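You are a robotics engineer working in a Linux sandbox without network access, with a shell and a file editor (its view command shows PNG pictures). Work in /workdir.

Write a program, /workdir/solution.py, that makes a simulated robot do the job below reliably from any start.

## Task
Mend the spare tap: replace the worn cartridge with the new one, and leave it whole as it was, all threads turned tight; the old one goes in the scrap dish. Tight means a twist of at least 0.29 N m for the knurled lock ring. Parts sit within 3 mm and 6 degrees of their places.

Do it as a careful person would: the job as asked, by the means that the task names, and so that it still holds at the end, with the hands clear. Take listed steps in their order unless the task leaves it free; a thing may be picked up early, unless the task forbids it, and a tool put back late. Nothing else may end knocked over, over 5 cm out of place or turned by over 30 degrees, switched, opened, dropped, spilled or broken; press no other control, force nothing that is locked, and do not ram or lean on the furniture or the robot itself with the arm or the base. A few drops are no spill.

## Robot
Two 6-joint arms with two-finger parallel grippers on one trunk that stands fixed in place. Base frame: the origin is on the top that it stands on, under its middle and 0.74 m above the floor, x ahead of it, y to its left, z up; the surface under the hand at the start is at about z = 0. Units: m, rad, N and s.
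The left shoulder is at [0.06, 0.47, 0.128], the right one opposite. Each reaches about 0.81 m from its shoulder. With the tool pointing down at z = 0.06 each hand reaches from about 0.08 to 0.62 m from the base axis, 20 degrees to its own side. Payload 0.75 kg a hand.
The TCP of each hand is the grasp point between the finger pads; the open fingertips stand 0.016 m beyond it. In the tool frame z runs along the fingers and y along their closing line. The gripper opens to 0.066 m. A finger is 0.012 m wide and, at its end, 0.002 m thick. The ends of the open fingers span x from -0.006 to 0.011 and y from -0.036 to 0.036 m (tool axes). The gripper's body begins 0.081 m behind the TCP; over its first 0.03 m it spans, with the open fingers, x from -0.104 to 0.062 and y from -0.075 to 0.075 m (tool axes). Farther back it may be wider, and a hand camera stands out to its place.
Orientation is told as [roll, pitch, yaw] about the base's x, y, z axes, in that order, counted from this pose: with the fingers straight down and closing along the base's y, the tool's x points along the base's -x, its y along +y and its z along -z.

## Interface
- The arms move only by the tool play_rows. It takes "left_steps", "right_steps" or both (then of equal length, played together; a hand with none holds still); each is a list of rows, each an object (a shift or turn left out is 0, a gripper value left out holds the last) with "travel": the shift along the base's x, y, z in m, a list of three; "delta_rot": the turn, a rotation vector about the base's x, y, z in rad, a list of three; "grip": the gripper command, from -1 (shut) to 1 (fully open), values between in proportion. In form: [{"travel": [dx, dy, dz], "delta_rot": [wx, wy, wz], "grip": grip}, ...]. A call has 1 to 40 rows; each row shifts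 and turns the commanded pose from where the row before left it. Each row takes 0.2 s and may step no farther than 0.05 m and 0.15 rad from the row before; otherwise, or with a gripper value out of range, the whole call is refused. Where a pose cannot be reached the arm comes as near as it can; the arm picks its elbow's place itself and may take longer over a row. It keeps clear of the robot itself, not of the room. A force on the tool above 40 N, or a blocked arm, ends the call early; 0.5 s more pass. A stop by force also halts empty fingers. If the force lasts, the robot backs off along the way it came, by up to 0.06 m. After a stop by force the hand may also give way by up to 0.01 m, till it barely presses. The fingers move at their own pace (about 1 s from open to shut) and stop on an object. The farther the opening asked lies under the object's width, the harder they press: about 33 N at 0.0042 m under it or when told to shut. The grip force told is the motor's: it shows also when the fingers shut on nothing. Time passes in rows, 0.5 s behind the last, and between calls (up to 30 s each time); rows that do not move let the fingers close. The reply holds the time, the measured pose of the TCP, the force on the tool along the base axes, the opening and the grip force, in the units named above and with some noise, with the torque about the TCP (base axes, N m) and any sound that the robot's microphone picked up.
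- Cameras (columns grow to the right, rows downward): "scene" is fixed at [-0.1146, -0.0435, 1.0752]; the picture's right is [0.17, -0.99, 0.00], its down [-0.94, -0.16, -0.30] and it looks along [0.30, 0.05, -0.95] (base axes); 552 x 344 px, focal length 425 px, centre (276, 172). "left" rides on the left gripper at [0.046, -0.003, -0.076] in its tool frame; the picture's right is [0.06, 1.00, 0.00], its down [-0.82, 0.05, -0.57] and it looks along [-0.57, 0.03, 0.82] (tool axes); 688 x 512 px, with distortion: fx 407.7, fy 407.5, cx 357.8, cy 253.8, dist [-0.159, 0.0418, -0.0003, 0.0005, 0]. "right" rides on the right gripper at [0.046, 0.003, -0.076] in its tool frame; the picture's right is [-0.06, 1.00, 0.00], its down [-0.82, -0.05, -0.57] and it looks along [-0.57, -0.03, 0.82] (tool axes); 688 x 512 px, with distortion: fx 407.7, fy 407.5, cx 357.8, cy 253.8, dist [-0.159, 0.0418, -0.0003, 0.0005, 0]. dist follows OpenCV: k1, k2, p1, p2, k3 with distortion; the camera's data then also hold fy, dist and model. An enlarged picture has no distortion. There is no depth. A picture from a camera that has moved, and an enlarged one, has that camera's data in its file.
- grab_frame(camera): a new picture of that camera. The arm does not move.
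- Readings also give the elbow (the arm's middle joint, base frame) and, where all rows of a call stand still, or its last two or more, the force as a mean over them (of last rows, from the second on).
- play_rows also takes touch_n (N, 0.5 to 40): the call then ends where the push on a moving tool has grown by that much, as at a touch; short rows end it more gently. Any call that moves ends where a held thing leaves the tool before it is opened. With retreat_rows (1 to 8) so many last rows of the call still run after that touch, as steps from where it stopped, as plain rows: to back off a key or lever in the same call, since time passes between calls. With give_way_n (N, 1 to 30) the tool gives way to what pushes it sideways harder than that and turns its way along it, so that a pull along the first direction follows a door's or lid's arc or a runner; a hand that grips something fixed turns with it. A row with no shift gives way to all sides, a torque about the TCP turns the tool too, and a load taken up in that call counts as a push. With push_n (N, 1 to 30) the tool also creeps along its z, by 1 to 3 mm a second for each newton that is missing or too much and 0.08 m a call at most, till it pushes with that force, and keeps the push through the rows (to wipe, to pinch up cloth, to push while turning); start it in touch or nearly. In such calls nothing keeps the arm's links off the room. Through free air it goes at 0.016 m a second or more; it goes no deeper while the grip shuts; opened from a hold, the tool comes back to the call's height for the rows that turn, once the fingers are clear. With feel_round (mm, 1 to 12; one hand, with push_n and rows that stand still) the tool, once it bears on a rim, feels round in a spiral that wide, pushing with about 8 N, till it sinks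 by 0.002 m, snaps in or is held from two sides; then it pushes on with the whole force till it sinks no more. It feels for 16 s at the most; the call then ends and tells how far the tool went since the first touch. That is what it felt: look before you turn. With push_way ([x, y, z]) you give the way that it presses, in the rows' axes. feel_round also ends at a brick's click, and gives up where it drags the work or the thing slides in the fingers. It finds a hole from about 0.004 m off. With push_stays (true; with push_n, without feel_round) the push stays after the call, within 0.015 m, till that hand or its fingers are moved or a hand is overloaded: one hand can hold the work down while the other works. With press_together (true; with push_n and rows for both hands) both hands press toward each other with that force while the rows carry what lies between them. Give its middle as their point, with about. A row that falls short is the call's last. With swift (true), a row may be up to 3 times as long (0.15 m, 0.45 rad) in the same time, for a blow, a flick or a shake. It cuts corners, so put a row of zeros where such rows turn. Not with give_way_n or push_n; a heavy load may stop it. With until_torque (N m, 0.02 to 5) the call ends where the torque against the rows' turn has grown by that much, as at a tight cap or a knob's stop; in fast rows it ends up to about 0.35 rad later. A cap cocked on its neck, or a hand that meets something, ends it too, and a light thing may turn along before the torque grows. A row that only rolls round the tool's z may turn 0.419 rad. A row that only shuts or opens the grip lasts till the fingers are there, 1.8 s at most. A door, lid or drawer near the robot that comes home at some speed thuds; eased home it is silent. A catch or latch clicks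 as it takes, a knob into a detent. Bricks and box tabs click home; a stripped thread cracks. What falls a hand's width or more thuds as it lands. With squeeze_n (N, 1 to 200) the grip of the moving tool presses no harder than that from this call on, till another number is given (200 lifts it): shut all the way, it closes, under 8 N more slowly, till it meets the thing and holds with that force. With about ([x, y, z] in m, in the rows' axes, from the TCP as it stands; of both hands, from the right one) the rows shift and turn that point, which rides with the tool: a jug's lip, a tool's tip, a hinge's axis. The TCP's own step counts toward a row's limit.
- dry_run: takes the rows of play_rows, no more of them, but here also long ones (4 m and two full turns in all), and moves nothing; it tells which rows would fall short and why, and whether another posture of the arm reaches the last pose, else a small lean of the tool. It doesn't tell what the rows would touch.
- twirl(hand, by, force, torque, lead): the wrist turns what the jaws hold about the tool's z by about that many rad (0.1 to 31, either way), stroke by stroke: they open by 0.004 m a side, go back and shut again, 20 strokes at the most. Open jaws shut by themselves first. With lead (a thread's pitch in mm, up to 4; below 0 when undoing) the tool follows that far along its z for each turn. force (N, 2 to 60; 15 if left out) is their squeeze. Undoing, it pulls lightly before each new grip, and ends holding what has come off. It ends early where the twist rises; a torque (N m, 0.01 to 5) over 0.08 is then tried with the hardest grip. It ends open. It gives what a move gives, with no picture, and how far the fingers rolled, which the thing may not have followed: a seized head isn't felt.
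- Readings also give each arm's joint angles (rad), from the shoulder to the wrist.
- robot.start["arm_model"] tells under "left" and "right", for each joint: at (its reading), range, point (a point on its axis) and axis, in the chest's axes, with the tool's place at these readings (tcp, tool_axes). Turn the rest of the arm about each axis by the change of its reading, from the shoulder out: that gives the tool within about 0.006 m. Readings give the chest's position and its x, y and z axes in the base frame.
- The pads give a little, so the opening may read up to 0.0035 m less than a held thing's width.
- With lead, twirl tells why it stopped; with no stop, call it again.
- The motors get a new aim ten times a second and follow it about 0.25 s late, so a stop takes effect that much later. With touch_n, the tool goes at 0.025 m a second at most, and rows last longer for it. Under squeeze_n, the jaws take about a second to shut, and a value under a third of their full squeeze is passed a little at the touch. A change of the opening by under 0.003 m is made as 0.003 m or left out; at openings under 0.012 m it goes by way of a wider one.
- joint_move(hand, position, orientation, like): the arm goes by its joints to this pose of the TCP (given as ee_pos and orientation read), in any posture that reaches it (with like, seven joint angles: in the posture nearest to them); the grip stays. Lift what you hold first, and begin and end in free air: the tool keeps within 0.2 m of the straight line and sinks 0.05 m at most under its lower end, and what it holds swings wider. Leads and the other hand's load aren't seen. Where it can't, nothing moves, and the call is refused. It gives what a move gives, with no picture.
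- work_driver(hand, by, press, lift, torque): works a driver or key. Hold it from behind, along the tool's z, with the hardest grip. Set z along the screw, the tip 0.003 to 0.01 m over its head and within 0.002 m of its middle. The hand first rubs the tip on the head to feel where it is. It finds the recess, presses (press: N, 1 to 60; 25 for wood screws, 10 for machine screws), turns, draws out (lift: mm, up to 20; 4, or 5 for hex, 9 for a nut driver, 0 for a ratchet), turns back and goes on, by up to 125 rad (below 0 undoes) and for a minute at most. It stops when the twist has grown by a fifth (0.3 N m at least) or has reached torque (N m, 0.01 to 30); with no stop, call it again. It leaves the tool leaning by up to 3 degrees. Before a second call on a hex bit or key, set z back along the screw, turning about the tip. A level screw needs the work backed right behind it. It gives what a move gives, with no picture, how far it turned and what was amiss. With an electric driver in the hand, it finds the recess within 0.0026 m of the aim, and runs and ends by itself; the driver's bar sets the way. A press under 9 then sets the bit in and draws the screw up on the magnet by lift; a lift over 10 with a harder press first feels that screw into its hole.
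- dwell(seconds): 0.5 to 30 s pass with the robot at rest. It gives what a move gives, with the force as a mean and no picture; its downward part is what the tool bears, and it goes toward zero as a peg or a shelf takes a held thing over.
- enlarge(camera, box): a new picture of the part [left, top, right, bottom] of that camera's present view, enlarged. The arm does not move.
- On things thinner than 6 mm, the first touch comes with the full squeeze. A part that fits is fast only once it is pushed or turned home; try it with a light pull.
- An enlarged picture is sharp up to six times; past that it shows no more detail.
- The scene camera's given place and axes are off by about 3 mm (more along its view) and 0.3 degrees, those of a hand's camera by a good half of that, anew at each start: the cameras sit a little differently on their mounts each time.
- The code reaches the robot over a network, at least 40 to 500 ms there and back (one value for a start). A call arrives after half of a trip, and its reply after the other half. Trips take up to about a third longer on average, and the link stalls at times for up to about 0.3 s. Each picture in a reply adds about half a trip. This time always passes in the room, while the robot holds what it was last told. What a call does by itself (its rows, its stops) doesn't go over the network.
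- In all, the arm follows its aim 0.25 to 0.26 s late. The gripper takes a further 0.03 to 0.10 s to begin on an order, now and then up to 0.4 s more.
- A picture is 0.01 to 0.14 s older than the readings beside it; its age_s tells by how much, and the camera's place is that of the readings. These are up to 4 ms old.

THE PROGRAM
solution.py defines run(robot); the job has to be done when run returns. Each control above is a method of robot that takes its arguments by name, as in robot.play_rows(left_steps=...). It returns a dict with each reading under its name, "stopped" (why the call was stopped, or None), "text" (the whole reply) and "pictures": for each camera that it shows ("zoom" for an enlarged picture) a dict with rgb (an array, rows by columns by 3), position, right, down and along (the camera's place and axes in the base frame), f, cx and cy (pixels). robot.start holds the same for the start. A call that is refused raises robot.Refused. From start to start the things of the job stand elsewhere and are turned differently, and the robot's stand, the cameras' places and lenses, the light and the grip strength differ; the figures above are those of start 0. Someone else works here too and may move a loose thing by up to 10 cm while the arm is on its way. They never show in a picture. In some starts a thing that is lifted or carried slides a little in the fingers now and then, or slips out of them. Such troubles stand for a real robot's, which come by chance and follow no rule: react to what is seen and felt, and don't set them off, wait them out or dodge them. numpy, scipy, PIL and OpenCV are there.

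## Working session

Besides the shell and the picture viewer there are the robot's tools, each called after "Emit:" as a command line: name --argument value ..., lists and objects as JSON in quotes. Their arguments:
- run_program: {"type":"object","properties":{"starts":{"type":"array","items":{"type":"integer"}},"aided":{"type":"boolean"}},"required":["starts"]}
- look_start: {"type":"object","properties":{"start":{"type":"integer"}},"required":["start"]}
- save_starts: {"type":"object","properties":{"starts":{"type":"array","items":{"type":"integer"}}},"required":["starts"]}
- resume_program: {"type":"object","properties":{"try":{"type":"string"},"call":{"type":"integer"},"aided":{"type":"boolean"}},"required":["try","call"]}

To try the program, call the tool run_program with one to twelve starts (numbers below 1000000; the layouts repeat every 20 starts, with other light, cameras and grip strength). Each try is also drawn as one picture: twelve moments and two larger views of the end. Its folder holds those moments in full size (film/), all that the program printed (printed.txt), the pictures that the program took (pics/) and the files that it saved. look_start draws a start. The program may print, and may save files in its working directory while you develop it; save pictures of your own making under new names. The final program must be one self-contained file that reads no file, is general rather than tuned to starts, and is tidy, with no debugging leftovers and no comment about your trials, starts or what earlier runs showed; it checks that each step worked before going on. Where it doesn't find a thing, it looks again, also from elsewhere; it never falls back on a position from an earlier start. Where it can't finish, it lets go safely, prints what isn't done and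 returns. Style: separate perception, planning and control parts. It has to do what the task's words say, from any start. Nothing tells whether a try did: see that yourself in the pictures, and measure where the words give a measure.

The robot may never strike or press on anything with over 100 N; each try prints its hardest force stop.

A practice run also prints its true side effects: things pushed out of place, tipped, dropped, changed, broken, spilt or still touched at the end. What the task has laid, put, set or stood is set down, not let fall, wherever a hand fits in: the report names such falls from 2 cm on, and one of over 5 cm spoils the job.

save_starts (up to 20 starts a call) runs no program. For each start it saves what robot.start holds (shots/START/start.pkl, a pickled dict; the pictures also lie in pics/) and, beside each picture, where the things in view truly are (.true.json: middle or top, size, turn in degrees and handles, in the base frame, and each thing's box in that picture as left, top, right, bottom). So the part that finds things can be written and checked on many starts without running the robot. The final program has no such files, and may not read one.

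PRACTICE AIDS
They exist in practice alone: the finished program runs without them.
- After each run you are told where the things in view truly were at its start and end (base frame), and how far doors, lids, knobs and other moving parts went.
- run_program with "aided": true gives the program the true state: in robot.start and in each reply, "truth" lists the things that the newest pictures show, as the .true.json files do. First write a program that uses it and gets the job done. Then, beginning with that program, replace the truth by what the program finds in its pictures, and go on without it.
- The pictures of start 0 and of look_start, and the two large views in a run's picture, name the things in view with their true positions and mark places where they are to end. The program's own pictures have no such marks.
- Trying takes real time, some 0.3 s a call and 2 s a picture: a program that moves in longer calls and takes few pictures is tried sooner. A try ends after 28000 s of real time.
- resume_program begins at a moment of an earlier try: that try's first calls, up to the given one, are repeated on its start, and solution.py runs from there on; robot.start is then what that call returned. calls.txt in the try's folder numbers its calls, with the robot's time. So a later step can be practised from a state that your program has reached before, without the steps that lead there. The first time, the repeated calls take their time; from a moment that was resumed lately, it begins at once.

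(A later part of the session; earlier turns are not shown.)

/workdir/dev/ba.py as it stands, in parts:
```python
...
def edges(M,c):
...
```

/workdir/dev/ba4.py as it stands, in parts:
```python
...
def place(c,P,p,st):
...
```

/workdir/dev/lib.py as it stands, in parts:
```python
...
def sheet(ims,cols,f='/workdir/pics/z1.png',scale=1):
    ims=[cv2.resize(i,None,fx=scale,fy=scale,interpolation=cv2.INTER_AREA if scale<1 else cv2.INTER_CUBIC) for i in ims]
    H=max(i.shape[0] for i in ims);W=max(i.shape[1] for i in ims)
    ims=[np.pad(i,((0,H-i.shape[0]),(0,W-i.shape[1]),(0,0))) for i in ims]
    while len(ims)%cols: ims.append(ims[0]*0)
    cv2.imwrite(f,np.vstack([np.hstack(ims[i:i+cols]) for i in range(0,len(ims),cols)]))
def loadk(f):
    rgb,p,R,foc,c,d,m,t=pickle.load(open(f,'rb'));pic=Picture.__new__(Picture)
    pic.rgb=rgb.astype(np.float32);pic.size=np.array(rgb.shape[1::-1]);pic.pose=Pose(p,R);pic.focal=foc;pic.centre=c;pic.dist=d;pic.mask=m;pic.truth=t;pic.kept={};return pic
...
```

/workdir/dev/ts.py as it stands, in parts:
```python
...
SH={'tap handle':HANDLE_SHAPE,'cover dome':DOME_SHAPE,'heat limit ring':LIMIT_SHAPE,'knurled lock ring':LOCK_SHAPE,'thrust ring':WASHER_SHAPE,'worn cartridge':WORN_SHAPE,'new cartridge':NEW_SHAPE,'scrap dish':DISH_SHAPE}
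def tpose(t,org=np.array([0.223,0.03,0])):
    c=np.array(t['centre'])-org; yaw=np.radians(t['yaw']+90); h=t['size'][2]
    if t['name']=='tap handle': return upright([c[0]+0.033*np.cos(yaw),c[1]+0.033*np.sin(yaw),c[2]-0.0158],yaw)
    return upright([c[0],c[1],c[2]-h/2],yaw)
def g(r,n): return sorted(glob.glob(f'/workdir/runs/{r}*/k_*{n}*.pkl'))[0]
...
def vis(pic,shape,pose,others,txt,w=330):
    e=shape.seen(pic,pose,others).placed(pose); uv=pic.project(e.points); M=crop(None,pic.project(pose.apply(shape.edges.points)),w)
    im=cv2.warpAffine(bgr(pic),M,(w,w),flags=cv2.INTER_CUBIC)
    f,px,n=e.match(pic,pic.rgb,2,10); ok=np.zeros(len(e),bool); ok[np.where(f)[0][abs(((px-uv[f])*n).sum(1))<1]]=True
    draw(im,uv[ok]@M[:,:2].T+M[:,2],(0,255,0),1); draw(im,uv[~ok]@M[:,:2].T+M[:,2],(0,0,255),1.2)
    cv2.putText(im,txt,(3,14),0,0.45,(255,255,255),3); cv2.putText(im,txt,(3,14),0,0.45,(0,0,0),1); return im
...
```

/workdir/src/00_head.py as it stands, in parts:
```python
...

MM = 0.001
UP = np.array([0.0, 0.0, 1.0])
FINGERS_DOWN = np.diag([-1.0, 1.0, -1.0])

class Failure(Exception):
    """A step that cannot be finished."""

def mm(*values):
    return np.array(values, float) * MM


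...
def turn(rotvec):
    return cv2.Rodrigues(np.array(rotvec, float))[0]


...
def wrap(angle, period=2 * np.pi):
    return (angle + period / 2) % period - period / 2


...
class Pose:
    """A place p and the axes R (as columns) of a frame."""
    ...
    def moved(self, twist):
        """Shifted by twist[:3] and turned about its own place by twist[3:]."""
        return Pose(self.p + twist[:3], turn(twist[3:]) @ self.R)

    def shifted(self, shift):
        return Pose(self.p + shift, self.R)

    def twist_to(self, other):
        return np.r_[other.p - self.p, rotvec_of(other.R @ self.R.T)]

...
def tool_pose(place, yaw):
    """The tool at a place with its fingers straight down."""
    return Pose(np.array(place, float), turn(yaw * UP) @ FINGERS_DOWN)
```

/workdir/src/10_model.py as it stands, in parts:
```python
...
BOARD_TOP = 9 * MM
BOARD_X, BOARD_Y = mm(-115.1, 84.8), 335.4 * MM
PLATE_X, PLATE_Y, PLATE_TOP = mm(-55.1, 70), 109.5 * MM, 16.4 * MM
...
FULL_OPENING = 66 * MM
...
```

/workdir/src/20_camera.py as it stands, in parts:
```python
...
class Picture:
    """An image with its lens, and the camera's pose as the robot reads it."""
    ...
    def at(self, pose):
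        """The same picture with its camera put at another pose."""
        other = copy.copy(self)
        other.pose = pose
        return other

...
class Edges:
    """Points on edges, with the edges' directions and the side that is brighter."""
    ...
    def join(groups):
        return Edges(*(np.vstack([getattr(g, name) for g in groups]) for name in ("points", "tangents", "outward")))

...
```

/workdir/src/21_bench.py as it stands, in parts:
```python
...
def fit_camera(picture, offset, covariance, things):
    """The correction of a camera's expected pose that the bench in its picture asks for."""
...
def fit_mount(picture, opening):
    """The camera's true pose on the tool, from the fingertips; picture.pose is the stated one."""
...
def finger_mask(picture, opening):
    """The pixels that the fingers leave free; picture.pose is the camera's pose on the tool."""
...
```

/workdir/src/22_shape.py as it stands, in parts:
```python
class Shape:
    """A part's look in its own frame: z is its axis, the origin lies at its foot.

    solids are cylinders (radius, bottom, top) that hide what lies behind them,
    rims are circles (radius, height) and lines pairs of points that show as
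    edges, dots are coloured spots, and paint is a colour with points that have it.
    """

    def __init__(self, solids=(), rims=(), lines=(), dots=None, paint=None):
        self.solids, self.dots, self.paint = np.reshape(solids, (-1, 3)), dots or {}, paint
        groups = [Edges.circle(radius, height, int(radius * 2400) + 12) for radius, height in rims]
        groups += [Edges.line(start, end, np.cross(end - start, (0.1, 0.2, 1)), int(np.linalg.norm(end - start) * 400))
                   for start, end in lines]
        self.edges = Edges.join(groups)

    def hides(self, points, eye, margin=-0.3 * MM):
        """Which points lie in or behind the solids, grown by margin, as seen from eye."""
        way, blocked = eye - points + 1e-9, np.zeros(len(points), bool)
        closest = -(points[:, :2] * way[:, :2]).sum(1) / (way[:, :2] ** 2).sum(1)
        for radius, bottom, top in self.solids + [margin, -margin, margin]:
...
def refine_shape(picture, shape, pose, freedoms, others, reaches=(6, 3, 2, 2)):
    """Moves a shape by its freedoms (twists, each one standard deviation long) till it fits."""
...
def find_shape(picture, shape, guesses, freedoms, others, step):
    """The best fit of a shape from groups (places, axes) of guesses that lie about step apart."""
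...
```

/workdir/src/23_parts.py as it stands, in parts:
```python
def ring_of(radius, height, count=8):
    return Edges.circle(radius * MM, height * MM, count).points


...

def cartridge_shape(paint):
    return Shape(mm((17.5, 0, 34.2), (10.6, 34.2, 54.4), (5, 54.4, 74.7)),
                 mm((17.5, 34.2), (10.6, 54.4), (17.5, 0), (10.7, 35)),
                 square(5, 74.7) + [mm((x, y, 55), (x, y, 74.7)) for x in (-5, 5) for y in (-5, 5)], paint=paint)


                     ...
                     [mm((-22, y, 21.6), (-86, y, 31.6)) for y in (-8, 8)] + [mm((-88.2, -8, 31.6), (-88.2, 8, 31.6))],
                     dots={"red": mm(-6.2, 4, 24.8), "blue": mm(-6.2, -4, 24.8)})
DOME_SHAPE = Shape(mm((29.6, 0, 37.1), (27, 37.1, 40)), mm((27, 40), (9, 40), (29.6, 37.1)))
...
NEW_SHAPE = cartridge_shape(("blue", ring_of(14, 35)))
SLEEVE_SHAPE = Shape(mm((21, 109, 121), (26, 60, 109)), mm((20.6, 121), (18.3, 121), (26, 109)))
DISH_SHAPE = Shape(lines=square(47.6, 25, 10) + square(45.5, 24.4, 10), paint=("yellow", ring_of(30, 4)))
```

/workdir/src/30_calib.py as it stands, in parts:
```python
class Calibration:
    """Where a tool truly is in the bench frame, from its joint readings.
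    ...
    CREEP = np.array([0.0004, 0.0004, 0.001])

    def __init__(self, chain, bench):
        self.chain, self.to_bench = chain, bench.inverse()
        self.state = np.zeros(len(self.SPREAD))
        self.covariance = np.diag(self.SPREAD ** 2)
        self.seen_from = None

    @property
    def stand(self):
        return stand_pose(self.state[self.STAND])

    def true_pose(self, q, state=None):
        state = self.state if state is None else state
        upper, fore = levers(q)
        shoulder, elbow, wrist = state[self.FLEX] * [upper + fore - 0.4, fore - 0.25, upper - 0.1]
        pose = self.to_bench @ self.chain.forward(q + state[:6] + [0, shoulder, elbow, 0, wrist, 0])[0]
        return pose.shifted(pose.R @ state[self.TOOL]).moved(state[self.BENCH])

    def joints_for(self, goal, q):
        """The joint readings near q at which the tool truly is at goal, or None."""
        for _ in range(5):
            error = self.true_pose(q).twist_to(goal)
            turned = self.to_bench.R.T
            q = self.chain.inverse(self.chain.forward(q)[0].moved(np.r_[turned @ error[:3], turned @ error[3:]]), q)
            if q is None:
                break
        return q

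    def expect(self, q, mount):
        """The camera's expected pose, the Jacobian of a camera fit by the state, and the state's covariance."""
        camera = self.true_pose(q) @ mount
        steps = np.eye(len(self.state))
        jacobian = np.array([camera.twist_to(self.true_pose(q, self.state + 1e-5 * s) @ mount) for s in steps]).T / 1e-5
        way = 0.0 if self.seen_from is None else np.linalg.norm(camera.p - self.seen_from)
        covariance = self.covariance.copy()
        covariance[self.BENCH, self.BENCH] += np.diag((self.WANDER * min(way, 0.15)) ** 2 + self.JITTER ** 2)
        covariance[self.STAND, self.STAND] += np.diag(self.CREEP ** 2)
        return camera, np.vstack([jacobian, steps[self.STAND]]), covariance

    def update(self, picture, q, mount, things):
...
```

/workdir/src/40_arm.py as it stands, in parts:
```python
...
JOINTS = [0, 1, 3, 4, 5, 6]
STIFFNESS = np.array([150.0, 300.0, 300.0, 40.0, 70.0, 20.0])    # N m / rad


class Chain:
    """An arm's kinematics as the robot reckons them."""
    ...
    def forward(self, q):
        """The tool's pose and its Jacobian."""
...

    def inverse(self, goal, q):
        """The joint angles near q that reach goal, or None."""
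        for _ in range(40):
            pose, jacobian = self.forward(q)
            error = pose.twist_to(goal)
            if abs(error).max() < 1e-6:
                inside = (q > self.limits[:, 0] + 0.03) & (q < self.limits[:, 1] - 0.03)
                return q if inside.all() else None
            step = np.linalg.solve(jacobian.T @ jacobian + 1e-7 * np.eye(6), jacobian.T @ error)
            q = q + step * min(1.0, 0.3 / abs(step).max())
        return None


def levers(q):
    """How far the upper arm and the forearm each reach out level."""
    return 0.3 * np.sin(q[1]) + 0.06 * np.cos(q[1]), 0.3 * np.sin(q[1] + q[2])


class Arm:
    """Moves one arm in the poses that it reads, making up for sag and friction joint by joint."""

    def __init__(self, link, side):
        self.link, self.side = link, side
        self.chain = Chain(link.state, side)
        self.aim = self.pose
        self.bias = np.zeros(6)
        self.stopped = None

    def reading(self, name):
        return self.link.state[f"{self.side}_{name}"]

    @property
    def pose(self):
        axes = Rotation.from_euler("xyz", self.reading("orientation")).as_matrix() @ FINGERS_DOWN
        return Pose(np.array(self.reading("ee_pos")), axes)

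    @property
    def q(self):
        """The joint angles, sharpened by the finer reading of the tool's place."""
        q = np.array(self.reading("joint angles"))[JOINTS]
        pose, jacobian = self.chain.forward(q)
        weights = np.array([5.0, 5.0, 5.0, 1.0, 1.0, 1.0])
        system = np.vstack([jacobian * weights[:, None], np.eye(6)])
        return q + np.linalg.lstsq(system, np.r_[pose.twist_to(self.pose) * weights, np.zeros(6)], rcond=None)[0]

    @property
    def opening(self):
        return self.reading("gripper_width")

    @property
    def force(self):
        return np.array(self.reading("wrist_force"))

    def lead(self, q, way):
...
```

```bash
cd /workdir; mkdir -p old; cp -r src old/src1; python3 - <<'EOF'
p='src/40_arm.py'; s=open(p).read()
head=s[:s.index("    def inverse(self, goal, q):")]
head=head.replace("20.0])    # N m / rad\n","20.0])    # N m / rad\nSWING_LIMIT = 1.344    # past this angle of the first joint the arm meets the robot's body\n")
new=head.rstrip()+'''


def levers(q):
    """How far the upper arm and the forearm each reach out level."""
    return 0.3 * np.sin(q[1]) + 0.06 * np.cos(q[1]), 0.3 * np.sin(q[1] + q[2])


class Link:
    """The calls to the robot, its latest readings and the sounds that it has heard."""

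    def __init__(self, robot):
        self.robot = robot
        self.state = dict(robot.start)
        self.sounds = ""

    def call(self, name, **arguments):
        reply = getattr(self.robot, name)(**arguments)
        self.state.update(reply)
        self.sounds += f" {reply.get('heard') or ''}"
        return reply

    def picture(self, camera):
        return Picture(self.call("grab_frame", camera=camera)["pictures"][camera])


class Arm:
    """Moves one arm along paths of joint readings, making up for sag and friction joint by joint."""

    def __init__(self, link, side):
        self.link, self.side = link, side
        self.chain = Chain(link.state, side)
        self.aim = self.pose
        self.bias = np.zeros(6)
        self.stopped = None

    def reading(self, name):
        return self.link.state[f"{self.side}_{name}"]

    @property
    def pose(self):
        axes = Rotation.from_euler("xyz", self.reading("orientation")).as_matrix() @ FINGERS_DOWN
        return Pose(np.array(self.reading("ee_pos")), axes)

    @property
    def q(self):
        """The joint angles, sharpened by the finer reading of the tool's place."""
        q = np.array(self.reading("joint angles"))[JOINTS]
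        pose, jacobian = self.chain.forward(q)
        weights = np.array([5.0, 5.0, 5.0, 1.0, 1.0, 1.0])
        system = np.vstack([jacobian * weights[:, None], np.eye(6)])
        return q + np.linalg.lstsq(system, np.r_[pose.twist_to(self.pose) * weights, np.zeros(6)], rcond=None)[0]

    @property
    def opening(self):
        return self.reading("gripper_width")

    @property
    def twist(self):
        """The torque on the tool about the upright, counter-clockwise from above."""
        return self.reading("ft_torque")[2]

    def lead(self, q, way):
        """How far the aim must lie beyond q for joints that move in the given ways (-1 to 1)."""
        upper, fore = levers(q)
        sag = np.array([0, -0.062 * upper - 0.045 * fore, -0.028 * fore, 0, 0, 0])
        friction = np.array([0.002, 0.005 + 0.03 * (upper + fore), 0.0075, 0.003, 0.0043, 0.002])
        return sag + friction * way + self.bias

    def rows_through(self, aims):
        """The rows that send the motors through the given joint aims."""
        rows = []
        for q in aims:
            pose = self.chain.forward(np.r_[min(q[0], SWING_LIMIT), q[1:]])[0]
            twist = self.aim.twist_to(pose)
            parts = int(max(np.linalg.norm(twist[:3]) / 0.049, np.linalg.norm(twist[3:]) / 0.149)) + 1
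            rows += parts * [{"travel": list(twist[:3] / parts), "delta_rot": list(twist[3:] / parts)}]
            self.aim = pose
        return rows

    def grip_rows(self, opening):
        """The rows that take all strain off the arm and then work the fingers."""
        if opening is None:
            return []
        q = self.q
        return self.rows_through([q + self.lead(q, 0)]) + [{"grip": 2 * opening / FULL_OPENING - 1}]

    def play(self, rows, **options):
        for first in range(0, len(rows), 40):
            reply = self.link.call("play_rows", **{f"{self.side}_steps": rows[first:first + 40]}, **options)
            self.stopped = reply["stopped"]
            if self.stopped:
                self.aim = self.pose
                break

    def jump(self, place, yaw):
        """Goes by the joints through free air to a place of the robot's frame."""
        self.link.call("joint_move", hand=self.side, position=list(place), orientation=[0.0, 0.0, yaw])
        self.aim = tool_pose(place, yaw)

    def grip(self, opening):
        self.play(self.grip_rows(opening))

    def follow(self, path, opening=None, free=True, push=None, **options):
        """Sets the opening and goes along a path. In free air it learns its bias; push is a force to end with."""
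        previous, way, aims = self.q, np.zeros(6), []
        for q in path:
            change = q - previous
            way = np.clip(way * (way * change > 0) + change / 0.002, -1, 1)
            if not aims:
                aims.append(previous + self.lead(previous, way))
            aims.append(q + self.lead(q, way))
            previous = q
        if push is None:
            aims += [aims[-1], previous + self.lead(previous, 0)]
        else:
            torques = self.chain.forward(previous)[1][:3].T @ push
            pressing = previous + self.lead(previous, np.clip(torques / 0.5, -1, 1)) + torques / STIFFNESS
            aims += list(np.linspace(aims[-1], pressing, int(np.linalg.norm(push) / 4) + 2)[1:]) + [pressing]
        self.play(self.grip_rows(opening) + self.rows_through(aims), **options)
        if free and not self.stopped:
            miss = previous - self.q
            self.bias += np.where(abs(miss) > 0.008, 0.8, 0.4) * miss * abs(way)

    def roll(self, angle, step=0.4, opening=None, **options):
        """Sets the opening and turns the wrist alone, counter-clockwise from above; tells how far it got."""
        rows, before = self.grip_rows(opening), self.q[5]
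        count, axis = int(abs(angle) / step) + 1, -self.aim.R[:, 2]
        self.aim = self.aim.moved(np.r_[np.zeros(3), axis * angle])
        self.play(rows + count * [{"delta_rot": list(axis * angle / count)}], **options)
        return abs(self.q[5] - before)
'''
open(p,'w').write(new+"\n\n")

p='src/30_calib.py'; s=open(p).read()
old=s[s.index("    def joints_for"):s.index("    def expect")]
new='''    def joints_for(self, goal, q):
        """The joint readings near q at which the tool truly is at goal, or None.

        Where the first joint would swing too far, the tool leans a little instead.
        """
        weights = np.array([1, 1, 1, 0.005, 0.005, 0.005])
        for _ in range(40):
            error = self.true_pose(q).twist_to(goal)
            jacobian = np.kron(np.eye(2), self.to_bench.R) @ self.chain.forward(q)[1]
            step = np.linalg.solve(jacobian.T @ jacobian + 1e-7 * np.eye(6), jacobian.T @ error)
            room = SWING_LIMIT - 0.004 - q[0]
            if step[0] > room:
                rest = weights * (error - room * jacobian[:, 0])
                step = np.r_[room, np.linalg.lstsq(weights[:, None] * jacobian[:, 1:], rest, rcond=None)[0]]
            q = q + step / max(1.0, abs(step).max() / 0.3)
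            if abs(step).max() < 1e-4:
                inside = (q > self.chain.limits[:, 0] + 0.03) & (q < self.chain.limits[:, 1] - 0.03)
                return q if inside.all() and np.linalg.norm(error[3:]) < 0.08 else None
        return None

'''
s=s.replace(old,new)
old=s[s.index("    def expect"):]
new='''    def expect(self, q, mount, doubt):
        """The camera's expected pose, the Jacobian of a camera fit by the state, and the state's covariance."""
        camera = self.true_pose(q) @ mount
        steps = np.eye(len(self.state))
        jacobian = np.array([camera.twist_to(self.true_pose(q, self.state + 1e-5 * s) @ mount) for s in steps]).T / 1e-5
        way = 0.0 if self.seen_from is None else np.linalg.norm(camera.p - self.seen_from)
        covariance = self.covariance.copy()
        covariance[self.BENCH, self.BENCH] += np.diag((self.WANDER * min(way, 0.15)) ** 2 + (doubt * self.JITTER) ** 2)
        covariance[self.STAND, self.STAND] += np.diag((doubt * self.CREEP) ** 2)
        return camera, np.vstack([jacobian, steps[self.STAND]]), covariance

    def update(self, picture, q, mount, things):
        """Fits the picture to the bench and learns from it; tells whether it fitted.

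        A picture that does not fit is tried again on the notion that board or stand were pushed.
        """
        for doubt, least in ((1, 0.55), (20, 0.65)):
            camera, jacobian, covariance = self.expect(q, mount, doubt)
            spread = jacobian @ covariance @ jacobian.T
            fit = fit_camera(picture.at(camera), self.state[self.STAND], spread, things)
            if fit.inliers >= 25 and fit.share >= least:
                break
        else:
            return False
        gain = covariance @ jacobian.T @ np.linalg.inv(spread)
        after = np.linalg.inv(np.linalg.inv(spread) + fit.information)
        self.covariance = covariance - gain @ (spread - after) @ gain.T
        self.state = self.state + gain @ fit.change
        left = (self.true_pose(q) @ mount).twist_to(camera.moved(fit.change[:6]))
        self.state[self.BENCH] += np.linalg.solve(jacobian[:6, self.BENCH], left)
        self.seen_from = camera.p
        return True


'''
s=s.replace(old,new); open(p,'w').write(s)

p='src/00_head.py'; s=open(p).read()
s=s.replace('''    @property
    def yaw(self):''','''    def raised_to(self, height):
        return Pose(np.r_[self.p[:2], height], self.R)

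    def turned(self, angle):
        """Turned about the upright through its own place."""
        return Pose(self.p, turn(angle * UP) @ self.R)

    @property
    def yaw(self):''')
s=s.replace('''def mm(*values)''','''class Setback(Exception):
    """A step that went wrong and can be tried again."""


def mm(*values)''').replace("MM = 0.001\n","MM = 0.001\nDEG = np.pi / 180\n")
open(p,'w').write(s)
EOF
cat > src/41_hand.py <<'EOF'
def eased(length, speed, last):
    """The shares of a way at which rows end, so that they shrink from speed to last."""
    shares, done = [], 0.0
    while done < length or not shares:
        done = min(length, done + min(speed, max(0.55 * (length - done), last)))
        shares.append(done / length if length else 1.0)
    return shares


class Hand:
    """An arm with its camera, worked in true poses of the bench frame."""

    def __init__(self, arm, bench):
        self.arm = arm
        self.calibration = Calibration(arm.chain, bench)
        self.sign = 1 if arm.side == "left" else -1
        self.facing = -self.sign * np.pi / 2    # the yaw at which its camera looks at the tap
        self.mount = None
        self.fitted = False

    @property
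    def pose(self):
        return self.calibration.true_pose(self.arm.q)

    def unwound(self, pose):
        """A pose's yaw, counted from the middle of the wrist's range."""
        return wrap(pose.yaw + self.sign * 65 * DEG)

    def between(self, start, goal, share):
        turning = self.unwound(goal) - self.unwound(start)
        return start.moved(start.twist_to(goal.turned(-turning)) * share).turned(turning * share)

    def path(self, goals, speed):
        """Joint readings along straight lines through the goals, slowing at each; None if out of reach."""
        start, q, path = self.pose, self.arm.q, []
        for goal in goals:
            turning = abs(self.unwound(goal) - self.unwound(start)) + abs(goal.tilt - start.tilt)
            length = max(np.linalg.norm(goal.p - start.p), turning * max(speed / 0.14, 0.08))
            for share in eased(length, speed, 1.2 * MM if goal is goals[-1] else 8 * MM):
                q = self.calibration.joints_for(self.between(start, goal, share), q)
                if q is None:
                    return None
                path.append(q)
            start = goal
        return path

    def reaches(self, *goals):
        return self.path(goals, 0.1) is not None

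    def move(self, *goals, speed=35 * MM, **options):
        """Goes through the goals at speed, which is the way of one row."""
        path = self.path(goals, speed)
        if path is None:
            raise Failure(f"the {self.arm.side} arm cannot reach a pose")
        self.arm.follow(path, **options)

    def settle(self, goal, within=0.6 * MM):
        """Goes to goal through free air and corrects till the tool is there."""
        for _ in range(3):
            error = self.pose.twist_to(goal)
            if np.linalg.norm(error[:3] * [1, 1, 0.6]) < within and np.linalg.norm(error[3:]) < 1.5 * DEG:
                return
            self.move(goal, speed=10 * MM)

    def lower(self, goal):
        """Goes straight down to goal in short steps, wriggling past what catches; tells whether it got there."""
        steps = int((self.pose.p[2] - goal.p[2]) / (10 * MM)) + 1
        for height in np.linspace(self.pose.p[2], goal.p[2], steps + 1)[1:]:
            for radius in mm(0, 1.5, 3):
                circle = [goal.raised_to(height).shifted(point) for point in Edges.circle(radius, 0, 6).points]
                self.move(*circle * (radius > 0), goal.raised_to(height), speed=4 * MM, free=False)
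                if self.pose.p[2] < height + 3 * MM:
                    break
            else:
                return False
        return True

    def look(self, things):
        """Takes a picture, brings the calibration up to date, and gives the picture at its true pose."""
        picture = self.arm.link.picture(self.arm.side)
        mount = self.arm.pose.inverse() @ picture.pose
        if self.mount is None and self.arm.opening > FULL_OPENING - 2 * MM:
            self.mount = fit_mount(picture.at(mount), self.arm.opening)
        mount = self.mount or mount
        picture.mask = finger_mask(picture.at(mount), self.arm.opening)
        self.fitted = self.calibration.update(picture, self.arm.q, mount, things)
        return picture.at(self.pose @ mount)


EOF
grep -n "tilt" src/*.py | head
```

```text
src/00_head.py:87:    def tilt(self):
src/41_hand.py:37:            turning = abs(self.unwound(goal) - self.unwound(start)) + abs(goal.tilt - start.tilt)
```

```bash
cd /workdir; python3 - <<'EOF'
p='src/41_hand.py'; s=open(p).read()
old=s[s.index("    def lower"):s.index("    def look")]
new='''    def lower(self, goal):
        """Goes straight down to goal in short steps, wriggling past what catches; tells whether it got there."""
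        give = (self.arm.chain.forward(self.arm.q)[1][2] ** 2 / STIFFNESS).sum()
        step, wriggles = np.clip(12 * give, 5 * MM, 10 * MM), list(mm(1.5, 3))
        while True:
            aim = goal.raised_to(max(goal.p[2], self.pose.p[2] - step))
            self.move(aim, speed=4 * MM, free=False)
            if self.pose.p[2] < aim.p[2] + 3 * MM:
                if aim.p[2] <= goal.p[2]:
                    return True
            elif wriggles:
                aim = goal.raised_to(self.pose.p[2] - 3 * MM)
                self.move(*map(aim.shifted, Edges.circle(wriggles.pop(0), 0, 8).points), aim, free=False)
            else:
                return False

'''
s=s.replace(old,new); open(p,'w').write(s)

p='src/22_shape.py'; s=open(p).read()
s=s.replace('''edges, dots are coloured spots, and paint is a colour with points that have it.
    """

    def __init__(self, solids=(), rims=(), lines=(), dots=None, paint=None):
        self.solids, self.dots, self.paint = np.reshape(solids, (-1, 3)), dots or {}, paint
''','''edges, dots are coloured spots, and paint is a colour with points that have it.
    period is the turn after which it looks the same, 0 for a round part.
    """

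    def __init__(self, solids=(), rims=(), lines=(), dots=None, paint=None, period=0.0):
        self.solids, self.dots, self.paint, self.period = np.reshape(solids, (-1, 3)), dots or {}, paint, period
''').replace('''int(np.linalg.norm(end - start) * 400))
                   for start, end in lines]
        self.edges = Edges.join(groups)
''','''int(np.linalg.norm(end - start) * 400) + 2)
                   for start, end in lines]
        self.edges = Edges.join(groups)
        self.height = self.edges.points[:, 2].max()
''')
s+='''def lattice(reach, step):
    """Level shifts on a square grid."""
    ticks = np.arange(-round(reach / step), round(reach / step) + 1) * step
    return np.stack(np.meshgrid(ticks, ticks, [0.0]), -1).reshape(-1, 3)


def group(places, axes):
    return places, np.broadcast_to(axes, (len(places), 3, 3))


def ground_under(places):
    """The height of the stand's plate, the board or the table at each place."""
    x, y = places[..., 0], abs(places[..., 1])
    return np.select([(x > PLATE_X[0]) & (x < PLATE_X[1]) & (y < PLATE_Y),
                      (x > BOARD_X[0]) & (x < BOARD_X[1]) & (y < BOARD_Y)], [PLATE_TOP, BOARD_TOP], 0.0)


STANDING = np.diag([3 * MM, 3 * MM, 0.3 * MM, 0.3 * DEG, 0.3 * DEG, 5 * DEG])
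HANGING = np.diag([2 * MM, 0.5 * MM, 2 * MM, 0.5 * DEG, 3 * DEG, 2 * DEG])    # in the tool's axes


def find_near(picture, shape, guess, others):
    """The sighting of a part that stands within a few millimetres of guess."""
    turns = np.arange(-10, 11, 5) * DEG if shape.period else [0.0]
    guesses = [group(guess.p + lattice(6 * MM, 1.5 * MM), guess.turned(angle).R) for angle in turns]
    return find_shape(picture, shape, guesses, STANDING, others, 1.5 * MM)


def find_anywhere(picture, shape, others):
    """The sighting of a part that stands upright somewhere on the table near the camera."""
    turns = np.arange(0, shape.period, 12 * DEG) if shape.period else [0.0]
    guesses = []
    for tile in picture.pose.p * [1, 1, 0] + lattice(0.3, 0.1):
        places = tile + lattice(48 * MM, 4 * MM)
        places[:, 2] = ground_under(places)
        guesses += [group(places, turn(angle * UP)) for angle in turns]
    return find_shape(picture, shape, guesses, STANDING * [1, 1, 5, 1, 1, 2], others, 4 * MM)


def find_held(picture, shape, tool, hold, others):
    """The sighting of a part that was taken at hold in the tool's frame and may have slid since."""
    freedoms = HANGING @ np.kron(np.eye(2), tool.R.T)
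    best = refine_shape(picture, shape, tool @ hold, freedoms, others, (8, 5, 3, 2, 2))
    if best.share < 0.7:
        slides = lattice(12 * MM, 2 * MM)[:, [0, 2, 1]] @ tool.R.T
        swung = [tool @ Pose(np.zeros(3), turn((0, angle, 0))) @ hold for angle in np.arange(-30, 31, 5) * DEG]
        slid = find_shape(picture, shape, [group(pose.p + slides, pose.R) for pose in swung], freedoms, others, 2 * MM)
        if slid.share > best.share + 0.1:
            return slid
    return best


'''
open(p,'w').write(s)

p='src/23_parts.py'; s=open(p).read()
s=s.replace('''def cartridge_shape(paint):
''','''def cartridge_shape(paint):
    lug = mm((17.6, -3, 29), (20.4, -3, 29), (20.4, 3, 29), (17.6, 3, 29))
    lugs = [lug[i:i + 2] @ turn(side * np.pi / 2 * UP).T for i in range(3) for side in (1, -1)]
''').replace("for y in (-5, 5)], paint=paint)","for y in (-5, 5)] + lugs,\n                 paint=paint, period=np.pi)")
s=s.replace('''"blue": mm(-6.2, -4, 24.8)})''','''"blue": mm(-6.2, -4, 24.8)}, period=2 * np.pi)''')
s=s.replace('''SLEEVE_SHAPE = Shape(mm((21, 109, 121), (26, 60, 109)), mm((20.6, 121), (18.3, 121), (26, 109)))\n''','')
s=s.replace('''paint=("yellow", ring_of(30, 4)))''','''paint=("yellow", ring_of(30, 4)),\n                   period=np.pi / 2)''')
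open(p,'w').write(s)
EOF
cd dev; cat > t8.py <<'EOF'
from ts import *
ims=[]
for c,n in (('011:0292','new cartridge'),('011:0297','new cartridge'),('012:0305','new cartridge'),('012:0331','new cartridge'),('011:0258','worn cartridge'),('011:0290','worn cartridge')):
    pic=loadk(g(*c.split(':'))); t=tpose(pic.truth[n])
    for a in (0,90):
        s=find_near(pic,SH[n],t.turned(a*DEG),[]); print(c,a,round(s.share,2),s.inliers,t.twist_to(s.pose)*np.r_[[1000]*3,[57]*3]); ims.append(vis(pic,SH[n],s.pose,[],c))
sheet(ims,4)
EOF
python3 t8.py
```

```text
011:0292 0 0.88 164 [ 0.41 -1.24 -0.2   0.2   0.42 -0.1 ]
011:0292 90 0.79 154 [ 0.4  -1.22 -0.25  0.47  0.15 90.22]
011:0297 0 0.89 161 [ 0.39 -1.08 -0.59  0.24  0.63 -0.34]
011:0297 90 0.82 155 [ 0.43 -1.09 -0.56  0.68  0.28 89.32]
012:0305 0 0.85 85 [ 0.52 -0.99 -0.28  0.32  0.41 -0.26]
012:0305 90 0.71 78 [ 0.54 -1.02 -0.2   0.52  0.12 79.39]
012:0331 0 0.8 145 [ 0.83  1.32  0.14  0.2   0.07 -0.92]
012:0331 90 0.71 136 [ 0.79  1.54  0.11  0.36 -0.2  88.39]
011:0258 0 0.78 143 [ 0.64  0.73  0.18  0.24 -0.01 -0.56]
011:0258 90 0.68 132 [ 0.58  0.84  0.19  0.29 -0.23 89.3 ]
011:0290 0 0.84 156 [ 0.41 -2.78  0.08 -0.04 -0.05 -0.73]
011:0290 90 0.74 143 [ 0.42 -2.79  0.05 -0.08 -0.02 89.38]
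```

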